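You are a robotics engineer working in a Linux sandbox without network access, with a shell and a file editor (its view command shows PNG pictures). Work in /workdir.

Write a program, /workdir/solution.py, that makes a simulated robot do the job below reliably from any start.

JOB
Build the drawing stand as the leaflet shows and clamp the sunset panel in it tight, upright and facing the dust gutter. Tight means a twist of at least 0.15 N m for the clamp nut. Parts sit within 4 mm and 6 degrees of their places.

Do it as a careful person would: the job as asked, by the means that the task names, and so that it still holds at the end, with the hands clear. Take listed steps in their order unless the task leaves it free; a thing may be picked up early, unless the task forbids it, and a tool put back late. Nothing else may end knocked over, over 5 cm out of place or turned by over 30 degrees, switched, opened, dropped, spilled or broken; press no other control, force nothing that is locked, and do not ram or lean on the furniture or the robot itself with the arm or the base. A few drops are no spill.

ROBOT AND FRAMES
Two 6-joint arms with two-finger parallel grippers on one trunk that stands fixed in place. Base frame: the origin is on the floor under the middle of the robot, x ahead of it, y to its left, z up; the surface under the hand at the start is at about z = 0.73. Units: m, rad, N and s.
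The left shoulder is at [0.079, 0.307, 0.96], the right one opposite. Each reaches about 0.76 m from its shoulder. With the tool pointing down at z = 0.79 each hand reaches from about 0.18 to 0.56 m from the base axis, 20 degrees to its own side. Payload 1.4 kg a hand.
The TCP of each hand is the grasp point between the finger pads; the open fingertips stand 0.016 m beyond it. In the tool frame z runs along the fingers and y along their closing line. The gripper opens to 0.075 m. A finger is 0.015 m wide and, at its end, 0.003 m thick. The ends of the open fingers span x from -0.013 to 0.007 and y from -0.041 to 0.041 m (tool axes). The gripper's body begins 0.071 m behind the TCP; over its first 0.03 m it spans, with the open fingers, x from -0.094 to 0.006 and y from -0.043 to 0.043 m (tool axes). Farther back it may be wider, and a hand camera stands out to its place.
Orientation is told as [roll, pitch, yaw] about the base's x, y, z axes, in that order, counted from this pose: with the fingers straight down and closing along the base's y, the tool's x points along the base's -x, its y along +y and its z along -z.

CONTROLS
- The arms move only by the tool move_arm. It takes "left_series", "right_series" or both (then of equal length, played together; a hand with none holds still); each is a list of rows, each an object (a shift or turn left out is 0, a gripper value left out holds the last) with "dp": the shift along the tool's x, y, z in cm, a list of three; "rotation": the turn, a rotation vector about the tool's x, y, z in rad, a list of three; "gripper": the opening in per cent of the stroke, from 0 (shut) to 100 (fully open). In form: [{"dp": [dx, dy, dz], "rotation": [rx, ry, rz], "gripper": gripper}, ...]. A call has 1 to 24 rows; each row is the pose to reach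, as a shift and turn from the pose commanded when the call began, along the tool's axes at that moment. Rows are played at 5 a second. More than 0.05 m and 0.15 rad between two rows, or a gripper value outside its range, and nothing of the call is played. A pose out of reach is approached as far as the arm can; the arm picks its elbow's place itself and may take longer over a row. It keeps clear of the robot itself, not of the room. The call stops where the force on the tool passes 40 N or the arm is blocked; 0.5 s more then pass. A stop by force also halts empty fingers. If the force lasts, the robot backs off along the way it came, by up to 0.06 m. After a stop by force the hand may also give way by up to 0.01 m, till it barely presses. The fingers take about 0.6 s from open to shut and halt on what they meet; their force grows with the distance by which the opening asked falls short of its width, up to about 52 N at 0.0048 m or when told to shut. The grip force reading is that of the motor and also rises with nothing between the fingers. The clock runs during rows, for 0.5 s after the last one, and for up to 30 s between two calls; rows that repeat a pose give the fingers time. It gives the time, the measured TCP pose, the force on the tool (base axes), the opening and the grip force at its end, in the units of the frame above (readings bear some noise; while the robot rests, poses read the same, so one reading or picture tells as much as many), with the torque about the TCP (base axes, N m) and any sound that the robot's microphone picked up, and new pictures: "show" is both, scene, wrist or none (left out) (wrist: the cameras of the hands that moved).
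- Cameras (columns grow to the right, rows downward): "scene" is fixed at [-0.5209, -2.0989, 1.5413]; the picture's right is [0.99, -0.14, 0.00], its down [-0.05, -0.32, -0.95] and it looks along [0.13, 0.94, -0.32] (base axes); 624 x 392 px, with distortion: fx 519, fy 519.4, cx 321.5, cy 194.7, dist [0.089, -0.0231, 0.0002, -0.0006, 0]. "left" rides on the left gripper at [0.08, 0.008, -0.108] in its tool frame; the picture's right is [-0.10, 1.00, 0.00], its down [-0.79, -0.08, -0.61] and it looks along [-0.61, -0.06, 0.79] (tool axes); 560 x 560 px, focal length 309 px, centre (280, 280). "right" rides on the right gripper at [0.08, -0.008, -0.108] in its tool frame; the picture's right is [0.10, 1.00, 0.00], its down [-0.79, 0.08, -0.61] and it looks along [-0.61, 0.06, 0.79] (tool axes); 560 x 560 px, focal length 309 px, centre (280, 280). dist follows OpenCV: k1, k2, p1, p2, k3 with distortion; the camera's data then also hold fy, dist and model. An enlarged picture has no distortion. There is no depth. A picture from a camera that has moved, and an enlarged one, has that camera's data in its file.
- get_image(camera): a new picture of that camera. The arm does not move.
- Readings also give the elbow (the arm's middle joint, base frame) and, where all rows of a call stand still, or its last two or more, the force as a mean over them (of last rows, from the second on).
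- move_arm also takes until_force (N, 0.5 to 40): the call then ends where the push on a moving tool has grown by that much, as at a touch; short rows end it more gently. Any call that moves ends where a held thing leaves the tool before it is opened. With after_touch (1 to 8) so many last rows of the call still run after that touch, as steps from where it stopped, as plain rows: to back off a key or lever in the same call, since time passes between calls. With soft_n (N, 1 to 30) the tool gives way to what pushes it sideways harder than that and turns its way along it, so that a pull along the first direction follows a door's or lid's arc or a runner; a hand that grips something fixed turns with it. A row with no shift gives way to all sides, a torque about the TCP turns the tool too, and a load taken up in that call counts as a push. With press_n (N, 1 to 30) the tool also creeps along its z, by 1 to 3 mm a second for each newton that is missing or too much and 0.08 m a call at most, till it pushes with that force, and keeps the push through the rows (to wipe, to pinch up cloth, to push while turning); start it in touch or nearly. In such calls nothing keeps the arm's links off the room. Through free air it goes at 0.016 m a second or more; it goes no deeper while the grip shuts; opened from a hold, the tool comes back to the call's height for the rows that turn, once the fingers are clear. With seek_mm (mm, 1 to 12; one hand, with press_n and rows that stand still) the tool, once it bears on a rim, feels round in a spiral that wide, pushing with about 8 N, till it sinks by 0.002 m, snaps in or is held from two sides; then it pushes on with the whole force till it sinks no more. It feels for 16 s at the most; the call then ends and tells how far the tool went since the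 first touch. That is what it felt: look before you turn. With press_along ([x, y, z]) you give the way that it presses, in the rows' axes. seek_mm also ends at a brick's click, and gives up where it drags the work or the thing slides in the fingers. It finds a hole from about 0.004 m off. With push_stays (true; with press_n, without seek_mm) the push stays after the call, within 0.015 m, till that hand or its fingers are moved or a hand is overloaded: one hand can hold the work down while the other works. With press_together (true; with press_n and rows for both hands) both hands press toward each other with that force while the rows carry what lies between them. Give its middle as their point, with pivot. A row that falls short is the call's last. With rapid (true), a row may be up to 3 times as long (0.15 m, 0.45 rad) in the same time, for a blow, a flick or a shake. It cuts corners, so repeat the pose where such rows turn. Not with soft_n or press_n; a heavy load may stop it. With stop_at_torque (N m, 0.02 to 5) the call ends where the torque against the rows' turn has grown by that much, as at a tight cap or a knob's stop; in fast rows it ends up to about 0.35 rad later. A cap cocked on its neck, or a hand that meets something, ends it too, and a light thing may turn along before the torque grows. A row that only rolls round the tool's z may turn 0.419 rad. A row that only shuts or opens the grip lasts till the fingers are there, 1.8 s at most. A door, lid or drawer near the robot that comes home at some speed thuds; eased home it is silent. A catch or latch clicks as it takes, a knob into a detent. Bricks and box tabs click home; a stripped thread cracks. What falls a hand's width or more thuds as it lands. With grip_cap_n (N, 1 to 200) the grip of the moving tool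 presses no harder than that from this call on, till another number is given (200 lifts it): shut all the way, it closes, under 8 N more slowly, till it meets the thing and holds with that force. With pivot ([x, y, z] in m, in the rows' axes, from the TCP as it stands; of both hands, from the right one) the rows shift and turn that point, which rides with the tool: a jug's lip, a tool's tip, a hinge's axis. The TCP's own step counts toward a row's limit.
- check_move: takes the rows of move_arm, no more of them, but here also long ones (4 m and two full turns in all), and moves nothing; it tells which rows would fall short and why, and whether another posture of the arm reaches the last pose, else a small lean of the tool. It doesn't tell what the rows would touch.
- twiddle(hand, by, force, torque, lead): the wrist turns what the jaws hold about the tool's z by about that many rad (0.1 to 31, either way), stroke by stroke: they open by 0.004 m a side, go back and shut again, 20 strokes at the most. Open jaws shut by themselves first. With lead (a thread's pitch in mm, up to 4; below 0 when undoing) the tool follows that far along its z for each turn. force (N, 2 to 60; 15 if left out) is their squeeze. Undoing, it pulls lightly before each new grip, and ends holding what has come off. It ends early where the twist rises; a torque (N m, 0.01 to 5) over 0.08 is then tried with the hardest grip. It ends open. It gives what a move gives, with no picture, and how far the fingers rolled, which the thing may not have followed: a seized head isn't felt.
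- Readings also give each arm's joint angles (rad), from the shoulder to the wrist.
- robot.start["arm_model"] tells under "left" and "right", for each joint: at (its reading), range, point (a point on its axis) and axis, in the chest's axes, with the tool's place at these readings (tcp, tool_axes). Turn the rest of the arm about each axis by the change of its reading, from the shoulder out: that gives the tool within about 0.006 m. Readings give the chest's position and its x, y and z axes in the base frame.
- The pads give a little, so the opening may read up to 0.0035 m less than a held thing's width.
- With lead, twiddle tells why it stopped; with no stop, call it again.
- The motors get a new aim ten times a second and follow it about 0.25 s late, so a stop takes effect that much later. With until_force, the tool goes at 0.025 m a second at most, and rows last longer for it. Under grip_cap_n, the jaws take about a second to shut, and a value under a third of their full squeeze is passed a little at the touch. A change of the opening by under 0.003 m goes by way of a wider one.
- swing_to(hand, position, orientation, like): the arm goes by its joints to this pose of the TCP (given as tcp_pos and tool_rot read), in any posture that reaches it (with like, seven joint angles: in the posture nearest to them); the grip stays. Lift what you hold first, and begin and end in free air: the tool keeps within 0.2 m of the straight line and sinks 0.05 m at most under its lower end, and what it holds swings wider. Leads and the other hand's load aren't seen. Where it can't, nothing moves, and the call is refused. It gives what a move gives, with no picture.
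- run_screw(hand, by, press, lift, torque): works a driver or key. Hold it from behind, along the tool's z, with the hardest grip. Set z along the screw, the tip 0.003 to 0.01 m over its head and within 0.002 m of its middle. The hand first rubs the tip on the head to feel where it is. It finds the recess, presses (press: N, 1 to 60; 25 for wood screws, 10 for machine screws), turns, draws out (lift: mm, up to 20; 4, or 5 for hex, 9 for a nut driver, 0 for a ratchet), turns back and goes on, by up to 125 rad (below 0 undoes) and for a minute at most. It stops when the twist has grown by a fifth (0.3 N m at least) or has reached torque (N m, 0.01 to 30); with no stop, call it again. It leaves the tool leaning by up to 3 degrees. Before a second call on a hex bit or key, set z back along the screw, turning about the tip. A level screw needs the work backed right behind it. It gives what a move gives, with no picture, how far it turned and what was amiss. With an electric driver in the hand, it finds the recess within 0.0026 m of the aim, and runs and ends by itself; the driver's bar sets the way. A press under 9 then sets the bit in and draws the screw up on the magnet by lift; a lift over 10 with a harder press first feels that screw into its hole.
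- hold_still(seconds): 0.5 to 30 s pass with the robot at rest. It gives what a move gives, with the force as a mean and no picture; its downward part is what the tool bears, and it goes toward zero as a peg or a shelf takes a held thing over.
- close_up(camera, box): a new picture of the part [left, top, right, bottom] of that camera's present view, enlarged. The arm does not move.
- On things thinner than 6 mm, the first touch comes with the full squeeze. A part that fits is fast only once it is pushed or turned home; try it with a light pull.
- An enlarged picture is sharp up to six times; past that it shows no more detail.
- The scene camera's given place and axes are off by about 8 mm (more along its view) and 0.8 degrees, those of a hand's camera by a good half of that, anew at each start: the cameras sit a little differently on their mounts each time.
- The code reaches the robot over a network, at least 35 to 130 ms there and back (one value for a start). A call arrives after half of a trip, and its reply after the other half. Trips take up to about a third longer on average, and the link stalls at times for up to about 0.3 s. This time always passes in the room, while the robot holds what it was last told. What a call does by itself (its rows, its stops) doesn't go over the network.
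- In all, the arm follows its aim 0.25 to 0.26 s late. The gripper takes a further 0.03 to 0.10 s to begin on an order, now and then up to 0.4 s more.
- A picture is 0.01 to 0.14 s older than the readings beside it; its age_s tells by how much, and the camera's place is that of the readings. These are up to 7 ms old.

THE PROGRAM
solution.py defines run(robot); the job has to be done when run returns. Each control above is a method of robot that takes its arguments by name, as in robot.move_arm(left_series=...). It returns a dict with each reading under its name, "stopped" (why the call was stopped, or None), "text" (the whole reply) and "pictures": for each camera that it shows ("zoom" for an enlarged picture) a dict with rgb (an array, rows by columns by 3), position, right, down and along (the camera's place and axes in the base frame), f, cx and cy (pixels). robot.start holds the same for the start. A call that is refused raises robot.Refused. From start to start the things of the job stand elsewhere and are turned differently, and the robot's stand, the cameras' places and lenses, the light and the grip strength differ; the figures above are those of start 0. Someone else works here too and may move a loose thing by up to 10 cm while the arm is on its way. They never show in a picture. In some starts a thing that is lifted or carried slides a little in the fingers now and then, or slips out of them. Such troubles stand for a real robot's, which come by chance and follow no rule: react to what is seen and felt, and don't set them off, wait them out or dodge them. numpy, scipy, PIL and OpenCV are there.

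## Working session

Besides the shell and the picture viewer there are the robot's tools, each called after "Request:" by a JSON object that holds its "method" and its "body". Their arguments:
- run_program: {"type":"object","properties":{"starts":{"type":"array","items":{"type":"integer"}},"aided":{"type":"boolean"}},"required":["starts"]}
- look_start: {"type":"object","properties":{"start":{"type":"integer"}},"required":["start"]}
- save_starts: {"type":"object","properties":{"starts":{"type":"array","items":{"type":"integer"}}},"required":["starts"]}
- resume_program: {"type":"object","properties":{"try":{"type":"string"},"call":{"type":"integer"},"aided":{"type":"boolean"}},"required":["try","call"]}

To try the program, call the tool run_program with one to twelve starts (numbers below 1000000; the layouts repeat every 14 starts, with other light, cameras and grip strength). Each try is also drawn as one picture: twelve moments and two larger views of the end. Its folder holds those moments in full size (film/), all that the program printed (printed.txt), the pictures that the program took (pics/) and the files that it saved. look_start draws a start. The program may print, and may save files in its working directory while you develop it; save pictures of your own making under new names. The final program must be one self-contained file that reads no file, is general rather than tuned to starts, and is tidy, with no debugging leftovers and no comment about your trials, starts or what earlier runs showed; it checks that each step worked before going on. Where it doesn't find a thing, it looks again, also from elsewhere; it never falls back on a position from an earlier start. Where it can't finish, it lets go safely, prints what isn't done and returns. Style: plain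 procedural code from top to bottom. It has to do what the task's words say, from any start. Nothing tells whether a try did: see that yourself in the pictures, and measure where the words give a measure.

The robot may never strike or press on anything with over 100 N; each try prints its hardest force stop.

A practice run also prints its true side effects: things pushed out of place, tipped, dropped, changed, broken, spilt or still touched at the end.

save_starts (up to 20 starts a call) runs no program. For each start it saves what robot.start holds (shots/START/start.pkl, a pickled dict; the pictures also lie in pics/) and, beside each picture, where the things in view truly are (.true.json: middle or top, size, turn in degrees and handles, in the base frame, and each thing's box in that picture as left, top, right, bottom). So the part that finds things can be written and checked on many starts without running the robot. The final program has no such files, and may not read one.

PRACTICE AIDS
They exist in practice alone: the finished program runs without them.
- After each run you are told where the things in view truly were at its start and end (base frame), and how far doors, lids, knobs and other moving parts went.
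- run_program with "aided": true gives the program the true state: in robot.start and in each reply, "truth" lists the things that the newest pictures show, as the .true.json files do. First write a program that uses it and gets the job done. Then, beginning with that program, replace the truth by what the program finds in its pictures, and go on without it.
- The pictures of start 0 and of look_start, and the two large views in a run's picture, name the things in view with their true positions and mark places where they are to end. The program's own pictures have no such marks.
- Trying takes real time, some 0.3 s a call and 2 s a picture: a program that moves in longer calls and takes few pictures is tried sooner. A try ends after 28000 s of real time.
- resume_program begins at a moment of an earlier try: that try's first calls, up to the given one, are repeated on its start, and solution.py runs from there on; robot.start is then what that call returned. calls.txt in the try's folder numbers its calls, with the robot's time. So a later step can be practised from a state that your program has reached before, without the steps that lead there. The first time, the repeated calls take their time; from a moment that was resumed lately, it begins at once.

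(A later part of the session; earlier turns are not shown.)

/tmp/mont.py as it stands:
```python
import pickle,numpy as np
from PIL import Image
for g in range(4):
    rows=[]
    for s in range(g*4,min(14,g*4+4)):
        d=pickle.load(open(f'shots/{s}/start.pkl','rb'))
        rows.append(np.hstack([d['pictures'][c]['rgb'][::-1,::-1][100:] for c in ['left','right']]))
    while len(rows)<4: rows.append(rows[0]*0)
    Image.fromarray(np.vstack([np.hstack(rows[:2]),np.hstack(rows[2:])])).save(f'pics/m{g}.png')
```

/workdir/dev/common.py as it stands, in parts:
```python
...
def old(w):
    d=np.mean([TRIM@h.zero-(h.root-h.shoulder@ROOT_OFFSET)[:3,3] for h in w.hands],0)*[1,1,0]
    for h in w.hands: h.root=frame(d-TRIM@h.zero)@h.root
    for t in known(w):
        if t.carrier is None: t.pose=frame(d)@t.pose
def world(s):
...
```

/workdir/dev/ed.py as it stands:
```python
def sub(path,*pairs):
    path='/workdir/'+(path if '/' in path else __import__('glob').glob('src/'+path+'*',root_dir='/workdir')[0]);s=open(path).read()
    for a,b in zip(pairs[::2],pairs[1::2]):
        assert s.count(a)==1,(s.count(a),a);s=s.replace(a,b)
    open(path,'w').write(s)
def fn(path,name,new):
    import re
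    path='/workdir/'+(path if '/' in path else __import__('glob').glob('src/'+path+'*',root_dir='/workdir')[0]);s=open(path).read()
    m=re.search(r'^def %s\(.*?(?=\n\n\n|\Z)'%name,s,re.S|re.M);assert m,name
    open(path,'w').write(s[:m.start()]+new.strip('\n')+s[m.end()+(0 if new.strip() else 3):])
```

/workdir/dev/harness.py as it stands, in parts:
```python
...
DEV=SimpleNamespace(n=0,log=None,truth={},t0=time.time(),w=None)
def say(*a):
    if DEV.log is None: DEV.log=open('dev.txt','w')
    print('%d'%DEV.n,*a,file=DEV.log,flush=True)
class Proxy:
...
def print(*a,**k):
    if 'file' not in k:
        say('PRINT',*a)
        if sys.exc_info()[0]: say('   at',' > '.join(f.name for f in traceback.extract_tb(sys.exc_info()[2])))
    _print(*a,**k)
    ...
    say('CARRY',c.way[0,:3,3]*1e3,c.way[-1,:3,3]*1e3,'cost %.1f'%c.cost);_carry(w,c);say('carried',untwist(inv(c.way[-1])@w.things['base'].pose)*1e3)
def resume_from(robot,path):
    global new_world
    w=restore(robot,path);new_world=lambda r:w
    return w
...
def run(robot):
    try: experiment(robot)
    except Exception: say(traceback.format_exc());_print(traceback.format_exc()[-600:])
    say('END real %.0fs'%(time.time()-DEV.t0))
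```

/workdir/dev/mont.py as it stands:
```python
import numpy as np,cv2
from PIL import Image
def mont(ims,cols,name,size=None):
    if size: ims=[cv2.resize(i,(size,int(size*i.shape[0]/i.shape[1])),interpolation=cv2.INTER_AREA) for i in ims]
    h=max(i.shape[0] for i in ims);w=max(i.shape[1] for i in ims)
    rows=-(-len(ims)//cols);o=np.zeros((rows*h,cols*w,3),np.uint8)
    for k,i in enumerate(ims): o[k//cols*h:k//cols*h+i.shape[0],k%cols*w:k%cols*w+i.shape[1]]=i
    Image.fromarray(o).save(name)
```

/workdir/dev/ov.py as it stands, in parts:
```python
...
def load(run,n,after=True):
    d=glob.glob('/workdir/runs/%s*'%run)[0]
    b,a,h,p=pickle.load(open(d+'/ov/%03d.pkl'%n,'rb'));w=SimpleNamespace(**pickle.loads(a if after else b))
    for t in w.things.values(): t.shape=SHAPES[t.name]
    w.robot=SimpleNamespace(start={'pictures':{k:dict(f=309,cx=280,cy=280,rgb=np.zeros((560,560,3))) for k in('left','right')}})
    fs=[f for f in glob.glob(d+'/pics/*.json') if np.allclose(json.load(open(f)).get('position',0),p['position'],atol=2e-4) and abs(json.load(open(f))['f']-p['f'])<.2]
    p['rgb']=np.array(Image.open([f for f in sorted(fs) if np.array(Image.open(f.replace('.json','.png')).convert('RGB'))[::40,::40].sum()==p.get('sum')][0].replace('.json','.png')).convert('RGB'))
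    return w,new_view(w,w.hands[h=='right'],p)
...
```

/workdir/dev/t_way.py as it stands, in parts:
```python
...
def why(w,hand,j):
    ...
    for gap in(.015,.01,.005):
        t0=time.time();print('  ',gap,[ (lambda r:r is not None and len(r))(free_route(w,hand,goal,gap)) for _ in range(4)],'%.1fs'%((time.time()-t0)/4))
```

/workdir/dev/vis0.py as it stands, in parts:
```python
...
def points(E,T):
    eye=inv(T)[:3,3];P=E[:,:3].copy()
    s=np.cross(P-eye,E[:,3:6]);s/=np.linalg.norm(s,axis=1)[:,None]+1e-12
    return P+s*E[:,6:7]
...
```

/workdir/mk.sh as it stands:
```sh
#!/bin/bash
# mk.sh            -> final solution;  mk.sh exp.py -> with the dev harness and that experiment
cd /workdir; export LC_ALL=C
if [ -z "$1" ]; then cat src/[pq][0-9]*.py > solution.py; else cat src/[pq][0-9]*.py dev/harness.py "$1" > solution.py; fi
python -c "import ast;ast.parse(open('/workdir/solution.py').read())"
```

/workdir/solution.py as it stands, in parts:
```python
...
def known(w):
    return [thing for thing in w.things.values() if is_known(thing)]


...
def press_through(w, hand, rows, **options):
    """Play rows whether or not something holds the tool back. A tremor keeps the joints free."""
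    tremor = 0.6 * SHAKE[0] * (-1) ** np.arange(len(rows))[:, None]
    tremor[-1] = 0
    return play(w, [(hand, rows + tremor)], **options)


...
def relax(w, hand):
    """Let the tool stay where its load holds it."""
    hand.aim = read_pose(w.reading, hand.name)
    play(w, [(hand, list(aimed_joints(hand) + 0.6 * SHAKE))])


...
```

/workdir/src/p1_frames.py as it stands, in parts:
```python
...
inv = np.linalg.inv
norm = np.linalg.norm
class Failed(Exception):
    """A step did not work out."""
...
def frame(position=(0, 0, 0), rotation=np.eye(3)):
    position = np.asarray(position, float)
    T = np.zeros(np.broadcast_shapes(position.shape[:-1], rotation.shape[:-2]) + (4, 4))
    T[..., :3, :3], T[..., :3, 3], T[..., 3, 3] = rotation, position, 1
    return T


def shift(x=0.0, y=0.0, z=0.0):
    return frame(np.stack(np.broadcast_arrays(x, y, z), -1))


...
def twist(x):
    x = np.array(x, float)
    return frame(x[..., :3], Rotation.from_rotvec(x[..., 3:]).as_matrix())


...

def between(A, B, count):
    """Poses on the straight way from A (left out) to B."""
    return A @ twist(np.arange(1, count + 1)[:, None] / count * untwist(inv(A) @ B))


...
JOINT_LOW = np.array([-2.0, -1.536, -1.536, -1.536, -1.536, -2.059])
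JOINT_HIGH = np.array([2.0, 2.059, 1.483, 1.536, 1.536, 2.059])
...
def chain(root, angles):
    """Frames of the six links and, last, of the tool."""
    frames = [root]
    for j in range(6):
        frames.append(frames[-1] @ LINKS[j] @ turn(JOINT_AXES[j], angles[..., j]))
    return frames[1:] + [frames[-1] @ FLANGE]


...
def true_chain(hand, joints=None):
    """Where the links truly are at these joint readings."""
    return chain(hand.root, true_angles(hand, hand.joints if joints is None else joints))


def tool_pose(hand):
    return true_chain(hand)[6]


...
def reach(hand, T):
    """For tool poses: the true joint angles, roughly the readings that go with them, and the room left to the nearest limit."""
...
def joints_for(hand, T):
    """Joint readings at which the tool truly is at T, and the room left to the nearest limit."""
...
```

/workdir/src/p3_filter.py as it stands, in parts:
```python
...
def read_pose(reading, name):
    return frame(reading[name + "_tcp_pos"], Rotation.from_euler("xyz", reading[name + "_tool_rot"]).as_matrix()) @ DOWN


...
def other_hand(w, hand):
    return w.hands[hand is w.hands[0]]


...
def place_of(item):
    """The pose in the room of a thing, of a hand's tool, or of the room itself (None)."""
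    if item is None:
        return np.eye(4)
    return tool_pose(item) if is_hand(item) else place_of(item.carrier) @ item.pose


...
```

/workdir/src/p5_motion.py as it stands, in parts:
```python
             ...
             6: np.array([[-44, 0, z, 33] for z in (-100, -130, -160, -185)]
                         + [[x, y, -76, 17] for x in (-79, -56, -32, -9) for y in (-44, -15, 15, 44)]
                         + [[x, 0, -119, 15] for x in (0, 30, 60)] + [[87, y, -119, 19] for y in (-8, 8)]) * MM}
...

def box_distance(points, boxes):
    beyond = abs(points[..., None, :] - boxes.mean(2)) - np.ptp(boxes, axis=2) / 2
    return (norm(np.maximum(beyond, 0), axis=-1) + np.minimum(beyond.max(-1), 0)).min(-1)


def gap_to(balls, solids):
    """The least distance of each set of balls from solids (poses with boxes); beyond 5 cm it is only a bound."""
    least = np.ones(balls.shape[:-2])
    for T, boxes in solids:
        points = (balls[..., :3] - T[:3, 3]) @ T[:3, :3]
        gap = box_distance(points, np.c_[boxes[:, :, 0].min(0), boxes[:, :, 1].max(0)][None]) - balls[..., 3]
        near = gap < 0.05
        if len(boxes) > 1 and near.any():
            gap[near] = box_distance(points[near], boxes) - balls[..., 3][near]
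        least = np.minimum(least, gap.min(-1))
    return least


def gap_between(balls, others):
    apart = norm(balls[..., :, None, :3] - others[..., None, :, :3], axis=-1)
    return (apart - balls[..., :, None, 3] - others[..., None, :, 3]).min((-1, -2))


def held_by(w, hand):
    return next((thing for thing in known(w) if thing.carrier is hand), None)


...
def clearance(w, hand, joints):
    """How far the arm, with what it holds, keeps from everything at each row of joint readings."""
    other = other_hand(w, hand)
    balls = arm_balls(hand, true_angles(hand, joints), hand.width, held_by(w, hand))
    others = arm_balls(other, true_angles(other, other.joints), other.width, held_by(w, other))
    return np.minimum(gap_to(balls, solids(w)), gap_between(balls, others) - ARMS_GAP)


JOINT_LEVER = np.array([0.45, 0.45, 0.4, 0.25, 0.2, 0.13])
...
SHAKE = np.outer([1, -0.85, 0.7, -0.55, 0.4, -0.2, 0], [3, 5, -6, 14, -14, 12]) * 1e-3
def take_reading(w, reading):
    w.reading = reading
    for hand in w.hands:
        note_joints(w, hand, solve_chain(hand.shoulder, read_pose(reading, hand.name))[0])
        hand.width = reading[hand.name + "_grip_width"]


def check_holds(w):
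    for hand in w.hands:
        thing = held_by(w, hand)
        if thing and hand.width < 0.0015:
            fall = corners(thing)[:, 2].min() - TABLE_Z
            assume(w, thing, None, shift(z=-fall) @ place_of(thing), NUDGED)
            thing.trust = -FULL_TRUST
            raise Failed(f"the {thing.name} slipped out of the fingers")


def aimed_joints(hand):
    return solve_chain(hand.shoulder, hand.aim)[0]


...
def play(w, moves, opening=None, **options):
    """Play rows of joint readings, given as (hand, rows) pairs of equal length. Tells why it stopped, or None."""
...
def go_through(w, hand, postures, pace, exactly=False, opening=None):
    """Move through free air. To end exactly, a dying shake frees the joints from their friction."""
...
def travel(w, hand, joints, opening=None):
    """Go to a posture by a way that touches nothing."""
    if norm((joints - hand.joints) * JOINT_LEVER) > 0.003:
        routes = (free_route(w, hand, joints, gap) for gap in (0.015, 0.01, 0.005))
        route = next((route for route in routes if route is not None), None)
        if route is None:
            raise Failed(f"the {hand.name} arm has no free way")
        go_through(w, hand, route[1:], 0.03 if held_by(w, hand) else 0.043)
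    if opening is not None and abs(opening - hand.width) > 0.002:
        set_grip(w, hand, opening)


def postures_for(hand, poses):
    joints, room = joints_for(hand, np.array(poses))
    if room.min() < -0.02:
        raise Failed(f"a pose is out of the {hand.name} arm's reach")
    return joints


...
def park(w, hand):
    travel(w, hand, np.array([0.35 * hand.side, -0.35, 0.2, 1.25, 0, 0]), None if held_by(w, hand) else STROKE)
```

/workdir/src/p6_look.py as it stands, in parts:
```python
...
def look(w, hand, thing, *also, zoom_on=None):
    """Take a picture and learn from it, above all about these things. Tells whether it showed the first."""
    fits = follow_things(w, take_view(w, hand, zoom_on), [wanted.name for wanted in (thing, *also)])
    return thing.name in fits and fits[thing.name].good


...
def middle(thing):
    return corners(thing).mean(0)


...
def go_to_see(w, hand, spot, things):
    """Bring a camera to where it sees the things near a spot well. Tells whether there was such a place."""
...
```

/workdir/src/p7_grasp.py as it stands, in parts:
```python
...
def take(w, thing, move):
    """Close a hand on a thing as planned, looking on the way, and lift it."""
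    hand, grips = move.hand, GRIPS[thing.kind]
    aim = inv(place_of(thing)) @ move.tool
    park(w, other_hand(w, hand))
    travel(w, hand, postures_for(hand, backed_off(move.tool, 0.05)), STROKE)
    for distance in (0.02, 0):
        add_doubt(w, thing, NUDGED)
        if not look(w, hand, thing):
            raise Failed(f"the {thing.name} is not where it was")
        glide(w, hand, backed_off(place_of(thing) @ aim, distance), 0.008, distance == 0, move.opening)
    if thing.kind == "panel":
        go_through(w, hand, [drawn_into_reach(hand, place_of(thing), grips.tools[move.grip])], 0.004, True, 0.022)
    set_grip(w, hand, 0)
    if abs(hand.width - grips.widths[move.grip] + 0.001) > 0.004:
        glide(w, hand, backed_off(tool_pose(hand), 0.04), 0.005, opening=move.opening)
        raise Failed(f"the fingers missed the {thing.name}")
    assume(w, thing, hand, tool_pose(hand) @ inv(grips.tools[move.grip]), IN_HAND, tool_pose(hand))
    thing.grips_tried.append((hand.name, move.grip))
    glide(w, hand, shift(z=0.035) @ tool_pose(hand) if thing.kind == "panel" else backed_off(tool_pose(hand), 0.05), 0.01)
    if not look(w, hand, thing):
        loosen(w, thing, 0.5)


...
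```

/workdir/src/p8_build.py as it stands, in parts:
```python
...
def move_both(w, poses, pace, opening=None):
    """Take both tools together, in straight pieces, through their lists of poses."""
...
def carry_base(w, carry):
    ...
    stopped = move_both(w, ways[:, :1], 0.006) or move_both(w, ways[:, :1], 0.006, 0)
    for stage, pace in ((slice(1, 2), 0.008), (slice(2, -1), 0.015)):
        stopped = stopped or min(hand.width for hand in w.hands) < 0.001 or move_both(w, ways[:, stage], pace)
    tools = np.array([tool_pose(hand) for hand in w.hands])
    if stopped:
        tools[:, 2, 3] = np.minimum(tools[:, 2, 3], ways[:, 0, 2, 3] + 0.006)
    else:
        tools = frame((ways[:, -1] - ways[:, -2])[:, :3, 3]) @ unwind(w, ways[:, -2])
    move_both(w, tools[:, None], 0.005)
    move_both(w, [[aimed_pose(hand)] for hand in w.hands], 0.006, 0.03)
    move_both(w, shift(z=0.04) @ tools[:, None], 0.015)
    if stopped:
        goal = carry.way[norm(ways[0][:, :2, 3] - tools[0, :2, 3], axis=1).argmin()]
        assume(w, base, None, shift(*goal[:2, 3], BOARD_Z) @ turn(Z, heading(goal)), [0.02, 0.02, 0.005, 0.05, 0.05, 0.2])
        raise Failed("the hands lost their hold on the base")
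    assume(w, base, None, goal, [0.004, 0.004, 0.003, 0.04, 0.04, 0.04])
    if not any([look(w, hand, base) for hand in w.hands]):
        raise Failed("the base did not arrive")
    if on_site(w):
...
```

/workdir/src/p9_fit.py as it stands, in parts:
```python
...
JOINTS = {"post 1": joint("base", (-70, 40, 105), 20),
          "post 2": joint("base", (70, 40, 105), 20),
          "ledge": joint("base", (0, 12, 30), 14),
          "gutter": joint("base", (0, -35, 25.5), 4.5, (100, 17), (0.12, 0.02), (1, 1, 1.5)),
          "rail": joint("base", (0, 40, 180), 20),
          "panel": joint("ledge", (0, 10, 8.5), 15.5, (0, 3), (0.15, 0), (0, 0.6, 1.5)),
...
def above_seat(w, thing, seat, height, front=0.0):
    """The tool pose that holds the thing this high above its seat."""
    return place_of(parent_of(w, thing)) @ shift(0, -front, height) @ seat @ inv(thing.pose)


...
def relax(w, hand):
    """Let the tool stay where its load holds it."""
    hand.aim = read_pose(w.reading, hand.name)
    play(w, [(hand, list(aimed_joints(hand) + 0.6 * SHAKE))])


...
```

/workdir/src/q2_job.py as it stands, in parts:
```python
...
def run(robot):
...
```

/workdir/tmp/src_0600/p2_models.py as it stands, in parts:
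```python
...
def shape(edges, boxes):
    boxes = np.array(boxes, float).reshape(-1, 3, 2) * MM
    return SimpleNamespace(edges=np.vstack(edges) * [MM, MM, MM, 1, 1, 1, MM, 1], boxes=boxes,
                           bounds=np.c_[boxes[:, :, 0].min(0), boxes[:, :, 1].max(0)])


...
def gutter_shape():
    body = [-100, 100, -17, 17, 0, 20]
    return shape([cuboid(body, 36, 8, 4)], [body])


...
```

```bash
cd /workdir/dev && cat > t_off.py <<'E'
from common import *
import re
for d in sorted(glob.glob('/workdir/runs/042*')):
    for l in open(d+'/dev.txt'):
        if ' carried' in l:
            n=int(l.split()[0]);b,a,h,p=pickle.load(open(d+'/ov/%03d.pkl'%n,'rb'));w=SimpleNamespace(**pickle.loads(a))
            print(d[-7:],n,*[(chain(h.shoulder,h.joints)[6]-h.aim)[:3,3]*1e3 for h in w.hands])
E
OMP_NUM_THREADS=1 python t_off.py; cd ..; for s in 19 20 26; do grep -B9 " carried" runs/042_start$s/dev.txt | grep " mv" | sed 's/  */ /g;s/M\[[^]]*\]//g' | cut -c1-150; done
```

```text
start19 96 [ 2.51 -0.29 -0.64] [ 0.15  1.43 -0.1 ]
start20 43 [-3.37  1.47 -1.81] [-0.21 -1.45 -1.53]
start24 60 [-0.23 -0.62 -2.27] [ 1.77 -0.53 -3.6 ]
start24 79 [-1.1  -2.66 -4.6 ] [-2.38  0.29 -0.14]
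start26 86 [ 1.69 -1.13 -2.96] [ 2.49 -0.65 -1.48]
start26 105 [ 1.42  0.96 -2.59] [-2.18  0.48 -3.09]
88 mv l5 p[455.1 -98.7 801.8] F[-3.2 1.9 0.9]  w30.1 g0 r5 p[295.6 -85.1 782.5] F[-1. -0.3 1.7]  w30.1 g0 
89 mv l1 p[455. -98.6 799.8] F[ 1.1 -1.3 -0.4]  w5.3 g55 r1 p[295.5 -85.4 782.2] F[-2.4 -0.6 1.7]  w5.4 g55 
90 mv l3 p[457.2 -95.9 807.9] F[-5.6 2.4 -5.8]  w5.3 g55 r3 p[297.1 -87. 801.7] F[ 1. 0.8 -7.9]  w5.4 g55 
91 mv l14 p[317.9 -22.3 807.7] F[ 4.2 -3.3 -7.3]  w5.4 g55 r14 p[ 317.9 -176.2 804.4] F[-5.1 0.8 -5. ]  w5.4 g55 
92 mv l5 p[316. -22.5 786.2] F[0.5 0.5 2.1]  w5.4 g55 r5 p[ 318.7 -176. 781.1] F[-1.6 2.2 -5. ]  w5.4 g55 
93 mv l1 p[317.2 -26.6 788. ] F[-0.9 1.6 0.5]  w30.4 g0 r1 p[ 319.5 -177. 780.9] F[ 0.4 0.1 -0.7]  w30.4 g0 
94 mv l3 p[319. -26.9 826.6] F[ 0. -0.6 -1.8]  w30.4 g0 r3 p[ 321. -177.1 820.1] F[-0.1 1. -1.6]  w30.4 g0 
35 mv l1 p[ 254. -114.5 791.9] F[ 0.4 -1.1 4.7]  w5.6 g56 r1 p[418.1 -74.2 792.8] F[-4.2 -1.7 0.5]  w5.6 g56 
36 mv l6 p[ 256.5 -109.7 828.1] F[ 0.5 2.3 -6.2]  w5.6 g56 r6 p[419.9 -72.2 823.1] F[-0.9 -0.8 -7.8]  w5.6 g56 
37 mv l24 p[287.7 -37.7 830.1] F[-3.2 2.6 -7. ]  w5.2 g56 r24 p[ 301.9 -178.1 821.2] F[ 3. 1.2 -7.4]  w5.6 g56 
38 mv l1 p[290.5 -38.3 830.4] F[-1.5 1.6 -5.4]  w5.2 g56 r1 p[ 294.8 -179.7 821.6] F[ 1.7 2.6 -7.9]  w5.6 g56 
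39 mv l10 p[292.8 -41.5 789.6] F[ 1.1 -2.5 10.7]  w5.2 g56 r10 p[ 292.9 -181. 777.1] F[ 1. -0.6 -0.3]  w5.6 g56 
40 mv l1 p[291.5 -39.5 786.9] F[ 0.2 -0.2 0.2]  w30.3 g0 r1 p[ 290.8 -180.1 776.8] F[ 0.3 0.3 -0.1]  w30.3 g0 
41 mv l3 p[290.5 -36.7 823.1] F[ 0. -0.2 -1. ]  w30.3 g0 r3 p[ 291.4 -180. 815.7] F[ 0.7 0.2 -0.2]  w30.3 g0 
78 mv l5 p[312.9 -9.4 782.2] F[-0.3 0.6 1.4]  w29.5 g0 r5 p[470.2 9.2 795.1] F[-1.9 -0.3 0.4]  w29.8 g0 
79 mv l1 p[311.5 -8. 781.6] F[-0.7 0.7 1.3]  w5.5 g53 r1 p[468. 9. 793.8] F[-4.6 -1.7 1.2]  w5.5 g53 
80 mv l3 p[315.3 -7.7 798.7] F[-1.4 0.4 -7.2]  w5.5 g54 r3 p[471.4 7.4 803.1] F[-1.9 -0.9 -6.2]  w5.5 g53 
81 mv l5 p[282.3 45.1 799.7] F[ 0.6 -4.4 -7. ]  w5.5 g53 r5 p[422.3 -20.4 802.1] F[ 3.5 4.4 -6.8]  w5.5 g53 
82 mv l5 p[282.5 44.8 781.9] F[-1.4 -0.4 -1.6]  w5.6 g53 r5 p[422.2 -22.3 791.2] F[1.6 1.7 0.7]  w5.5 g53 
83 mv l1 p[282.6 45.5 782.4] F[-0.4 1. 0.1]  w29.5 g0 r1 p[422.1 -22.3 791. ] F[0.2 0.6 0.4]  w30.5 g0 
84 mv l3 p[282. 46.9 819.1] F[-0.2 -0.5 -1.8]  w29.5 g0 r3 p[419. -23.6 828.5] F[-0.5 0.1 -0.9]  w30.5 g0 
97 mv l6 p[285.9 39. 780.9] F[ 0.6 -0.6 1. ]  w30.4 g0 r6 p[424.5 -20.7 787. ] F[0.9 1.2 1.2]  w30.5 g0 
98 mv l1 p[285.3 39.5 780.6] F[0.1 0.3 2.9]  w5.5 g53 r1 p[425.3 -20.7 786.3] F[-2.9 -3.3 -0.4]  w5.5 g52 
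99 mv l3 p[288.5 43.1 796.4] F[ 0.3 -0.1 -8.8]  w5.5 g53 r3 p[428.2 -19.8 798.3] F[-2.2 -1. -4.5]  w5.5 g53 
100 mv l15 p[335.4 -21. 801.7] F[-3.6 4.8 -7.3]  w5.5 g53 r15 p[ 334.4 -174.3 797.4] F[ 2.4 0.9 -4.7]  w5.5 g53 
101 mv l5 p[336.8 -21.2 780.5] F[ 0.4 -0.9 -1.8]  w5.5 g52 r5 p[ 334. -173.4 776.4] F[2.7 0.7 1.9]  w5.5 g53 
102 mv l1 p[336.6 -21.9 781.3] F[ 0.2 -0.5 -0.3]  w30.4 g0 r1 p[ 337.8 -171.1 777. ] F[2.2 1.9 3.4]  w30.2 g0 
103 mv l3 p[334.5 -20.3 818. ] F[ 0. 0.2 -1.1]  w30.4 g0 r3 p[ 328.5 -173.7 814.8] F[ 0.8 0.2 -1.6]  w30.4 g0 
```

```bash
cd /workdir/dev && cat ed.py && cat > x.py <<'E'
from ed import *
sub('p5','for y in (-44, -15, 15, 44)]','for y in (-30, -10, 10, 30)]')
fn('p5','free_route','''def apart(postures, others):
    """About how far the arm moves from each of some postures to each of the others."""
    return norm((postures[..., None, :] - others) * JOINT_LEVER, axis=-1)


def in_view(a, b, is_free):
    """Whether the joints can turn evenly from one posture to another."""
    way = np.linspace(a, b, int(norm((a - b) * JOINT_LEVER) / 0.012) + 4)
    return is_free(way[2::5]).all() and is_free(way).all()


def shortest_route(nodes, tolls, is_free):
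    """The cheapest free route from the first of these postures to the second, or None."""
    cost, passed = apart(nodes, nodes) + 0.05 + tolls[:, None] + tolls, set()
    for _ in range(200):
        before = dijkstra(cost, indices=1, return_predecessors=True)[1]
        if before[0] < 0:
            break
        route = [0]
        while route[-1] != 1:
            route.append(before[route[-1]])
        for i, j in zip(route, route[1:]):
            if (i, j) not in passed and not in_view(nodes[i], nodes[j], is_free):
                cost[[i, j]] *= 1.02
                cost[:, [i, j]] *= 1.02
                cost[i, j] = cost[j, i] = 0
                break
            passed.add((i, j))
        else:
            return nodes[route]
    return None


def grown_route(w, hand, ends, is_free):
    """A route through narrow places, or None: a tree of free steps grows from each end until the two see each other."""
    trees = [[end[None]] for end in ends]
    for tree, other in itertools.islice(itertools.cycle((trees, trees[::-1])), 60):
        tips, targets = (np.array([branch[-1] for branch in branches]) for branches in (tree, other))
        lonely = 1 / (apart(tips, tips) < 0.05).sum(1) ** 2
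        chosen = w.random.choice(len(tips), 24, p=lonely / lonely.sum())
        steps = w.random.normal([0, 0, 0.015, 0, 0, 0], np.repeat([0.03, 0.15], 3), (24, 6)) * (w.random.random((24, 6)) < 0.5)
        stops, room = joints_for(hand, frame(steps[:, :3]) @ true_chain(hand, tips[chosen])[6] @ twist(steps * [0, 0, 0, 1, 1, 1]))
        onward = targets[apart(tips[chosen], targets).argmin(1)] - tips[chosen]
        onward *= 0.07 / norm(onward * JOINT_LEVER, axis=1, keepdims=True).clip(0.07)
        usable = (room > 0) & (norm((stops - tips[chosen]) * JOINT_LEVER, axis=1) < 0.13)
        stops = np.where(usable[:, None], stops, tips[chosen] + onward)
        free = is_free(np.linspace(stops, tips[chosen], 8, endpoint=False)).all(0)
        for k, stop in zip(chosen[free], stops[free]):
            tree.append(np.r_[tree[k], [stop]])
            nearest = other[apart(stop, targets).argmin()]
            if in_view(stop, nearest[-1], is_free):
                return np.r_[tree[-1], nearest[::-1]][::1 if tree is trees[0] else -1]
    return None


def straightened(route, is_free):
    """A route without the postures that it can do without."""
    kept = [0]
    while kept[-1] < len(route) - 1:
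        later = range(len(route) - 1, kept[-1] + 1, -1)
        kept.append(next((k for k in later if in_view(route[kept[-1]], route[k], is_free)), kept[-1] + 1))
    return route[kept]


def free_route(w, hand, goal, gap):
    """Postures, from the present one to the goal, between which the joints can turn evenly without a touch; or None.

    The arm keeps the given gap near both ends, or what little it has there, and a wide one on the way.
    """
    ends = np.array([hand.joints, goal])
    end_gaps = clearance(w, hand, ends) - 0.002

    def is_free(postures):
        from_ends = apart(postures, ends)
        needed = np.minimum(end_gaps + 0.05 * from_ends, gap + 0.1 * (from_ends - 0.15).clip(0))
        return clearance(w, hand, postures) > needed.min(-1).clip(max=0.015)

    tools = true_chain(hand, ends)[6]
    raised = [shift(z=up) @ T @ shift(z=-back) for T in tools for up in (0, 0.04, 0.09, 0.15, 0.21) for back in (0, 0.06, 0.12)]
    raised, room = joints_for(hand, np.array(raised))
    near = np.repeat(raised, 3, 0) + w.random.normal(size=(3 * len(raised), 6)) * 0.15
    far = ends[0] + w.random.random((90, 1)) * (ends[1] - ends[0]) + w.random.normal([0, -0.3, -0.2, 0, 0, 0], 0.4, (90, 6))
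    spare = np.r_[raised[room > 0], np.clip(np.r_[near, far], JOINT_LOW + 0.15, JOINT_HIGH - 0.15)]
    nodes = np.r_[ends, spare[is_free(spare)]]
    too_high = (true_chain(hand, nodes)[6][:, 2, 3] - tools[:, 2, 3].max()).clip(0) * bool(held_by(w, hand))
    route = shortest_route(nodes, 1.5 * too_high, is_free)
    if route is None:
        route = grown_route(w, hand, ends, is_free)
    return None if route is None else straightened(route, is_free)
''')
sub('p5','''        routes = (free_route(w, hand, joints, gap) for gap in (0.015, 0.01, 0.005))
        route = next((route for route in routes if route is not None), None)
        if route is None:
            raise Failed(f"the {hand.name} arm has no free way")
        go_through(w, hand, route[1:], 0.03 if held_by(w, hand) else 0.043)
''','''        for gap in (0.015, 0.01, 0.005, 0.003):
            route = free_route(w, hand, joints, gap)
            if route is not None:
                break
        else:
            raise Failed(f"the {hand.name} arm has no free way")
        go_through(w, hand, np.repeat(route[1:], 2, 0)[:-1], (gap + 0.005) * (1.5 if held_by(w, hand) else 2.15))
''')
sub('p5','''        if thing and hand.width < 0.0015:
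''','''        if thing and w.reading[hand.name + "_gripper_force"] < 20:
            take_reading(w, w.robot.move_arm(**{hand.name + "_series": [{"gripper": 0}] * 4}))
        if thing and hand.width < 0.0015:
''')
sub('p5','''def check_holds(w):
''','''def check_holds(w):
    """Shut a grip that has gone slack again, and see whether the fingers still hold their thing."""
''')
sub('p9','''    """Let the tool stay where its load holds it."""
    hand.aim = read_pose(w.reading, hand.name)
    play(w, [(hand, list(aimed_joints(hand) + 0.6 * SHAKE))])''','''    """Stop pressing: aim the tool at where it is."""
    play(w, [(hand, list(hand.joints + 0.6 * SHAKE))])''')
sub('p9','(100, 17), (0.12, 0.02), (1, 1, 1.5))','(100, 17), (0.16, 0.04), (1.5, 1.2, 1.5))')
sub('p2','body = [-100, 100, -17, 17, 0, 20]','body = [-99.7, 99.7, -16.7, 16.7, 0, 19]')
sub('p8','''    move_both(w, tools[:, None], 0.005)
''','''    move_both(w, tools[:, None], 0.005)
    move_both(w, [[tool_pose(hand)] for hand in w.hands], 0.006)
''')
sub('p7','''        if not look(w, hand, thing):
            raise Failed(f"the {thing.name} is not where it was")''','''        if not look(w, hand, thing) and not look_from_afar(w, other_hand(w, hand), thing):
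            raise Failed(f"the {thing.name} is not where it was")''')
sub('p7','''    thing.grips_tried.append((hand.name, move.grip))
''','')
sub('p7','''    aim = inv(place_of(thing)) @ move.tool
''','''    aim = inv(place_of(thing)) @ move.tool
    thing.grips_tried.append((hand.name, move.grip))
''')
s=open('/workdir/src/p6_look.py').read().rstrip('\n')+'''


def look_from_afar(w, hand, thing):
    """Go and look at a thing with a free hand, and withdraw again. Tells whether it was there."""
    seen = go_to_see(w, hand, middle(thing), [thing]) and look(w, hand, thing)
    park(w, hand)
    return seen


'''
open('/workdir/src/p6_look.py','w').write(s)
E
python x.py && sed -i 's/apart = norm(balls/distance = norm(balls/; s/return (apart - balls/return (distance - balls/' ../src/p5_motion.py && OMP_NUM_THREADS=1 python t_way.py | sed 's/np.float64//g'
```

```text
def sub(path,*pairs):
    path='/workdir/'+(path if '/' in path else __import__('glob').glob('src/'+path+'*',root_dir='/workdir')[0]);s=open(path).read()
    for a,b in zip(pairs[::2],pairs[1::2]):
        assert s.count(a)==1,(s.count(a),a);s=s.replace(a,b)
    open(path,'w').write(s)
def fn(path,name,new):
    import re
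    path='/workdir/'+(path if '/' in path else __import__('glob').glob('src/'+path+'*',root_dir='/workdir')[0]);s=open(path).read()
    m=re.search(r'^def %s\(.*?(?=\n\n\n|\Z)'%name,s,re.S|re.M);assert m,name
    open(path,'w').write(s[:m.start()]+new.strip('\n')+s[m.end()+(0 if new.strip() else 3):])
{1: 4, 2: 5, 3: 3, 6: 25} 54
042_start20 198 gutter [-0.57  0.24  0.75  0.63  0.43 -1.56] [((19.2), 'plat', 36), ((39.2), 'board', 95), ((42.5), 'table', 95)] 
    [-1.11  0.6   0.19  0.32 -0.21  0.48] [((8.1), 'ledge', 39), ((18.1), 'base', 91), ((24.6), 'plat', 20)]
   0.015 [4, 5, 5, 5] 6.9s
   0.01 [5, 5, 4, 4] 5.6s
   0.005 [4, 4, 4, 5] 10.1s
042_start26 184 ledge [-0.11  0.73 -0.06  0.89 -0.15  1.4 ] [((45.1), 'board', 95), ((54.4), 'table', 95), ((63.1), 'neigh', 91)] 
    [-1.    0.77 -0.17  0.82 -0.08  0.48] [((18.9), 'post 1', 31), ((21.0), 'post 2', 19), ((23.2), 'base', 101)]
   0.015 [4, 5, 4, 4] 8.0s
   0.01 [4, 4, 4, 4] 3.6s
   0.005 [5, 4, 4, 4] 7.9s
042_start26 981 panel [-0.32  1.24 -0.64  0.93  1.01  1.52] [((9.2), 'block', 154), ((35.2), 'nut', 88), ((36.3), 'board', 196)] 
    [-0.2   0.49  0.76  0.62  0.97  1.11] [((20.1), 'ledge', 98), ((28.0), 'gutter', 189), ((33.8), 'base', 98)]
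   0.015 [3, 4, False, 3] 19.8s
   0.01 [False, 4, False, 4] 20.0s
   0.005 [False, 4, 3, 4] 21.9s
042_start26 578 gutter [-1.01  0.79 -0.03  0.5  -0.18  0.46] [((0.7), 'base', 66), ((6.6), 'ledge', 51), ((22.9), 'post 2', 19)] 
    [-0.57  1.13 -0.74  1.   -0.27  0.91] [((34.4), 'board', 133), ((44.0), 'table', 137), ((57.6), 'plat', 0)]
   0.015 [4, 4, 4, 5] 10.1s
   0.01 [4, 5, 4, 4] 10.3s
   0.005 [4, 4, 4, 4] 10.2s
```

```bash
cd /workdir/dev && top -bn1 | head -12 && cat > x.py <<'E'
from t_way import *
import cProfile,pstats
w,v=load('042_start26',981);hand=w.hands[1];t=held_by(w,hand)
goal=postures_for(hand, above_seat(w, t, t.seat, JOINTS[t.name].entry + 0.018, .04))
T=tool_pose(hand)
print(reach(hand,shift(z=np.arange(8)*.03)@T)[2],reach(hand,shift(z=np.arange(8)*.03)@true_chain(hand,goal)[6])[2])
for j in np.linspace(hand.joints,goal,8): print(why(w,hand,j)[0],(true_chain(hand,j)[6]@t.pose)[:3,3])
cProfile.run('r=free_route(w,hand,goal,.01)','/tmp/p');pstats.Stats('/tmp/p').sort_stats('cumtime').print_stats(16)
if r is not None: print(r,(true_chain(hand,r)[6]@t.pose)[:,:3,2:].reshape(-1,6))
E
OMP_NUM_THREADS=1 python x.py | cut -c1-150
```

```text
top - 07:24:36 up  7:10,  0 users,  load average: 1.01, 0.95, 0.67
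Tasks: 73 total, 1 running, 72 sleep, 0 d-sleep, 0 stopped, 0 zombie
%Cpu(s):  2.4 us,  0.0 sy,  0.0 ni, 97.6 id,  0.0 wa,  0.0 hi,  0.0 si,  0.0 st 
MiB Mem :   3987.2 total,   3611.3 free,    338.5 used,    277.9 buff/cache     
MiB Swap:      0.0 total,      0.0 free,      0.0 used.   3648.8 avail Mem 

  PID USER      PR  NI    VIRT    RES    SHR S  %CPU  %MEM     TIME+ COMMAND
  438 root      20   0   32572  16672   5544 S   4.9   0.4   1:49.69 python3.13
    1 root      10 -10   66184  14040  10020 S   0.0   0.3   1:33.61 process_a+
    2 root      20   0       0      0      0 S   0.0   0.0   0:00.00 kthreadd
    3 root      20   0       0      0      0 S   0.0   0.0   0:00.00 pool_work+
    4 root       0 -20       0      0      0 I   0.0   0.0   0:00.00 kworker/R+
[ 0.2   0.19  0.17  0.12  0.06 -0.08 -0.13 -0.21] [0.57 0.57 0.57 0.49 0.37 0.25 0.13 0.01]
(np.float64(9.2), 'block', 154) [ 0.62 -0.22  0.78]
(np.float64(16.5), 'block', 126) [ 0.59 -0.21  0.78]
(np.float64(43.4), 'board', 98) [ 0.56 -0.19  0.78]
(np.float64(47.3), 'board', 98) [ 0.52 -0.17  0.79]
(np.float64(51.3), 'board', 98) [ 0.47 -0.15  0.79]
(np.float64(35.3), 'rail', 180) [ 0.42 -0.13  0.8 ]
(np.float64(-8.0), 'post 1', 91) [ 0.37 -0.12  0.8 ]
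(np.float64(20.1), 'ledge', 98) [ 0.31 -0.1   0.8 ]
Wed Dec 23 07:25:13 2026    /tmp/p

         3752381 function calls (3664315 primitive calls) in 35.802 seconds

   Ordered by: cumulative time
   List reduced from 251 to 16 due to restriction <16>

   ncalls  tottime  percall  cumtime  percall filename:lineno(function)
        1    0.000    0.000   35.802   35.802 {built-in method builtins.exec}
        1    0.000    0.000   35.802   35.802 <string>:1(<module>)
        1    0.001    0.001   35.802   35.802 /workdir/src/p5_motion.py:157(free_route)
     1370    0.037    0.000   34.390    0.025 /workdir/src/p5_motion.py:165(is_free)
     1371    0.085    0.000   34.287    0.025 /workdir/src/p5_motion.py:82(clearance)
        1    0.052    0.052   30.556   30.556 /workdir/src/p5_motion.py:126(grown_route)
     1371    8.280    0.006   20.296    0.015 /workdir/src/p5_motion.py:64(gap_between)
     1278    0.023    0.000   16.098    0.013 /workdir/src/p5_motion.py:98(in_view)
   228905   13.736    0.000   13.736    0.000 {method 'reduce' of 'numpy.ufunc' objects}
     1371    1.663    0.001   10.198    0.007 /workdir/src/p5_motion.py:51(gap_to)
    25299    1.759    0.000    7.690    0.000 /workdir/src/p5_motion.py:46(box_distance)
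        1    0.060    0.060    4.733    4.733 /workdir/src/p5_motion.py:104(shortest_route)
    43123    0.038    0.000    3.255    0.000 {method 'max' of 'numpy.ndarray' objects}
     3109    0.058    0.000    2.109    0.001 /workdir/src/p1_frames.py:151(true_angles)
```

```bash
cd /workdir/dev && cat > y.py <<'E'
from ed import *
fn('p5','box_distance','''def box_distance(points, boxes):
    beyond = np.array([abs(np.subtract.outer(span.mean(1), points[..., k]).T) - np.ptp(span, axis=1) / 2
                       for k, span in enumerate(boxes.swapaxes(0, 1))])
    return 0
''')
fn('p5','box_distance','''def box_distance(points, boxes):
    """How far each point is from the nearest box; below zero inside it."""
    columns = np.ascontiguousarray(points.reshape(-1, points.shape[-1]).T)
    beyond = abs(columns - boxes.mean(2, keepdims=True)) - np.diff(boxes) / 2
    return (np.sqrt((beyond.clip(0) ** 2).sum(1)) + beyond.max(1).clip(max=0)).min(0).reshape(points.shape[:-1])
''')
fn('p5','gap_between','''def gap_between(balls, others):
    a, b = balls[..., :3], np.swapaxes(others[..., :3], -1, -2)
    squares = (a * a).sum(-1, keepdims=True) + (b * b).sum(-2, keepdims=True) - 2 * a @ b
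    return ((np.sqrt(abs(squares)) - others[..., None, :, 3]).min(-1) - balls[..., 3]).min(-1)
''')
sub('p5','points = (balls[..., :3] - T[:3, 3]) @ T[:3, :3]','points = np.tensordot(balls[..., :3] - T[:3, 3], T[:3, :3], 1)')
sub('p5','''    raised, room = joints_for(hand, np.array(raised))
    near = np.repeat(raised, 3, 0) + w.random.normal(size=(3 * len(raised), 6)) * 0.15
    far = ends[0] + w.random.random((90, 1)) * (ends[1] - ends[0]) + w.random.normal([0, -0.3, -0.2, 0, 0, 0], 0.4, (90, 6))
    spare = np.r_[raised[room > 0], np.clip(np.r_[near, far], JOINT_LOW + 0.15, JOINT_HIGH - 0.15)]
''','''    direct = true_chain(hand, np.linspace(*ends, 200))[6]
    aside = displaced(direct, w.random.normal([0, 0, 0.08, 0, 0, 0], np.repeat([0.08, 0.2], 3), (200, 6)))
    spare, room = joints_for(hand, np.r_[raised, aside])
    spare = spare[room > 0.02]
''')
sub('p5','frame(steps[:, :3]) @ true_chain(hand, tips[chosen])[6] @ twist(steps * [0, 0, 0, 1, 1, 1])','displaced(true_chain(hand, tips[chosen])[6], steps)')
sub('p1','''def between(A''','''def displaced(T, x):
    """A pose shifted, and turned about its own origin, by a twist in the room's axes."""
    return frame(T[..., :3, 3] + x[..., :3], (twist(x) @ T)[..., :3, :3])


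def between(A''')
E
python y.py; OMP_NUM_THREADS=1 python x.py | cut -c1-150 | tail -28; OMP_NUM_THREADS=1 python t_way.py | grep "^   0"
```

```text
   List reduced from 261 to 16 due to restriction <16>

   ncalls  tottime  percall  cumtime  percall filename:lineno(function)
        1    0.000    0.000    7.085    7.085 {built-in method builtins.exec}
        1    0.000    0.000    7.085    7.085 <string>:1(<module>)
        1    0.001    0.001    7.085    7.085 /workdir/src/p5_motion.py:160(free_route)
      694    0.017    0.000    6.606    0.010 /workdir/src/p5_motion.py:168(is_free)
      695    0.020    0.000    6.563    0.009 /workdir/src/p5_motion.py:85(clearance)
      619    0.011    0.000    5.109    0.008 /workdir/src/p5_motion.py:101(in_view)
        1    0.012    0.012    4.106    4.106 /workdir/src/p5_motion.py:129(grown_route)
      695    0.685    0.001    2.790    0.004 /workdir/src/p5_motion.py:53(gap_to)
        1    0.042    0.042    2.739    2.739 /workdir/src/p5_motion.py:107(shortest_route)
      695    1.531    0.002    1.944    0.003 /workdir/src/p5_motion.py:66(gap_between)
    12841    0.474    0.000    1.342    0.000 /workdir/src/p5_motion.py:46(box_distance)
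     1518    0.024    0.000    0.996    0.001 /workdir/src/p1_frames.py:156(true_angles)
     1390    0.029    0.000    0.732    0.001 /workdir/src/p5_motion.py:37(arm_balls)
    92213    0.602    0.000    0.602    0.000 {method 'reduce' of 'numpy.ufunc' objects}
     2931    0.129    0.000    0.538    0.000 /workdir/src/p1_frames.py:102(chain)
    17628    0.155    0.000    0.404    0.000 /workdir/src/p1_frames.py:42(turn)


[[-0.32  1.24 -0.64  0.93  1.01  1.52]
 [-0.28 -0.22  0.6   1.3   1.1   1.77]
 [-0.22  0.24  0.76  0.93  0.99  1.05]
 [-0.2   0.49  0.76  0.62  0.97  1.11]] [[ 0.04  0.62 -0.01 -0.22  1.    0.78]
 [ 0.32  0.33 -0.2  -0.11  0.93  1.02]
 [ 0.02  0.29 -0.03 -0.1   1.    0.88]
 [ 0.01  0.31  0.   -0.1   1.    0.8 ]]
   0.015 [4, 4, 4, 4] 3.7s
   0.01 [5, 4, 4, 4] 4.1s
   0.005 [4, 4, 5, 4] 5.8s
   0.015 [4, 5, 5, 4] 2.9s
   0.01 [4, 4, 4, 5] 3.0s
   0.005 [4, 4, 4, 4] 4.4s
   0.015 [4, 4, False, 4] 8.7s
   0.01 [False, 4, False, False] 9.6s
   0.005 [3, 3, 3, 3] 6.7s
   0.015 [False, 4, 3, 5] 4.7s
   0.01 [4, 4, 4, 4] 4.7s
   0.005 [4, 5, 4, 5] 5.7s
```

```bash
cd /workdir/dev && cat > y.py <<'E'
from ed import *
fn('p5','grown_route','''def grown_route(w, hand, nodes, is_free):
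    """The same through narrow places: a tree of free steps grows from each end until the two see each other."""
    trees = [[nodes[:1]], [nodes[1:2]]]
    for tree, other in itertools.islice(itertools.cycle((trees, trees[::-1])), 60):
        tips, targets = (np.array([branch[-1] for branch in branches]) for branches in (tree, other))
        steps = w.random.normal([0, 0, 0.03, 0, 0, 0], np.repeat([0.05, 0.15], 3), (16, 6)) * (w.random.random((16, 6)) < 0.5)
        nearby, room = joints_for(hand, displaced(true_chain(hand, w.random.choice(tips, 16))[6], steps))
        aims = np.r_[nearby[room > 0], w.random.choice(nodes, 5), w.random.choice(targets, 2)]
        nearest, distance = apart(aims, tips).argmin(1), apart(aims, tips).min(1, keepdims=True)
        ways = tips[nearest] + np.linspace(0, (aims - tips[nearest]) * 0.12 / distance.clip(0.12), 11)
        for k, count in enumerate(is_free(ways[1:]).cumprod(0).sum(0)):
            if count > 2:
                tree.append(np.r_[tree[nearest[k]], [ways[count, k]]])
                rest = other[apart(ways[count, k], targets).argmin()][::-1]
                if in_view(ways[count, k], rest[0], is_free):
                    return np.r_[tree[-1], rest][::1 if tree is trees[0] else -1]
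    return None
''')
sub('p5','grown_route(w, hand, ends, is_free)','grown_route(w, hand, nodes, is_free)','for _ in range(200):','for _ in range(120):')
E
python y.py; sed -i "s/r is not None and len(r))/r is not None and (len(r),round(float(true_chain(hand,r)[6][:,2,3].max()),2)))/" t_way.py; OMP_NUM_THREADS=1 python t_way.py | grep "^   0"
```

```text
   0.015 [(4, 1.0), (6, 1.04), (5, 0.99), (4, 1.01)] 2.2s
   0.01 [(5, 1.01), (4, 0.96), (5, 0.98), (4, 1.01)] 2.2s
   0.005 [(4, 1.01), (5, 1.07), (5, 1.02), (4, 1.01)] 2.3s
   0.015 [(4, 0.84), (5, 0.92), (4, 0.97), (4, 1.02)] 2.1s
   0.01 [(4, 0.94), (4, 0.99), (5, 0.89), (4, 0.87)] 1.8s
   0.005 [(5, 0.96), (5, 0.89), (4, 0.84), (4, 0.95)] 1.9s
   0.015 [(5, 1.06), (4, 1.04), (4, 1.08), (4, 1.12)] 4.7s
   0.01 [(5, 1.05), (5, 1.04), (3, 1.03), (4, 1.05)] 4.2s
   0.005 [(4, 1.06), (3, 1.03), (4, 1.06), (5, 1.07)] 4.3s
   0.015 [(4, 1.05), (5, 1.0), (4, 0.99), (4, 0.98)] 1.3s
   0.01 [(4, 1.0), (4, 1.03), (5, 0.99), (4, 1.0)] 1.7s
   0.005 [(4, 1.03), (4, 1.02), (4, 1.04), (6, 0.98)] 2.2s
```

```bash
cd /workdir/dev && cat > y.py <<'E'
from ed import *
sub('dev/harness.py','def resume_from','''_route=free_route
def free_route(w,hand,goal,gap):
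    t0=time.time();r=_route(w,hand,goal,gap)
    if r is None or len(r)>3 or held_by(w,hand): say(' route',gap,r is not None and (true_chain(hand,r)[6][:,2,3]*1e3).astype(int),'%.1fs'%(time.time()-t0))
    return r
def resume_from''',"say('END real %.0fs'%(time.time()-DEV.t0))","say('END real %.0fs cpu %.0f'%(time.time()-DEV.t0,time.process_time()))")
sub('dev/common.py',"    for t in known(w):\n        if t.carrier is None: t.pose=frame","    for t in w.things.values(): t.grips_tried=[];t.seat=None\n    for t in known(w):\n        if t.carrier is None: t.pose=frame")
E
python y.py; cat > e2.py <<'E'
_put=put_into_seat
def put_into_seat(w,thing,seat):
    for k in range(2 if thing.kind=='gutter' else 0):
        _put(w,thing,seat);relax(w,thing.carrier)
        press_through(w,thing.carrier,postures_for(thing.carrier,shift(z=np.linspace(0,.014,8))@tool_pose(thing.carrier)))
    _put(w,thing,seat)
def experiment(robot):
    import cProfile
    p=cProfile.Profile();p.runcall(real_run,Proxy(robot));p.dump_stats('prof')
E
cat > ../chk.sh <<'E'
cd /workdir; python - <<'F'
import importlib.util,sys
spec=importlib.util.spec_from_file_location('s','/workdir/solution.py');m=importlib.util.module_from_spec(spec);spec.loader.exec_module(m)
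import builtins,dis,types
def names(c):
    for i in dis.get_instructions(c):
        if i.opname=='LOAD_GLOBAL': yield i.argval
    for k in c.co_consts:
        if isinstance(k,types.CodeType): yield from names(k)
code=compile(open('/workdir/solution.py').read(),'s','exec')
print('undefined:',{n for n in names(code) if not hasattr(m,n) and not hasattr(builtins,n)})
F
E
cat > ../sm.sh <<'E'
# sm.sh RUN : short overview
for d in /workdir/runs/$1*; do echo "== $d"; grep -v " mv\|LOOK\|CHECKP\|slide\|stroke\|FIND\|STEP\|in hand\|route" $d/dev.txt | sed 's/  */ /g;s/attempt > //;s/next_move > //g' | cut -c1-${2:-100}; done
E
chmod +x ../*.sh; cd ..; ./mk.sh dev/e2.py; ./chk.sh; (sleep 300; top -b -d 60 -n 8 | grep -A6 "PID USER" > tmp/top.txt) >/dev/null 2>&1 &
```

```text
undefined: set()
```

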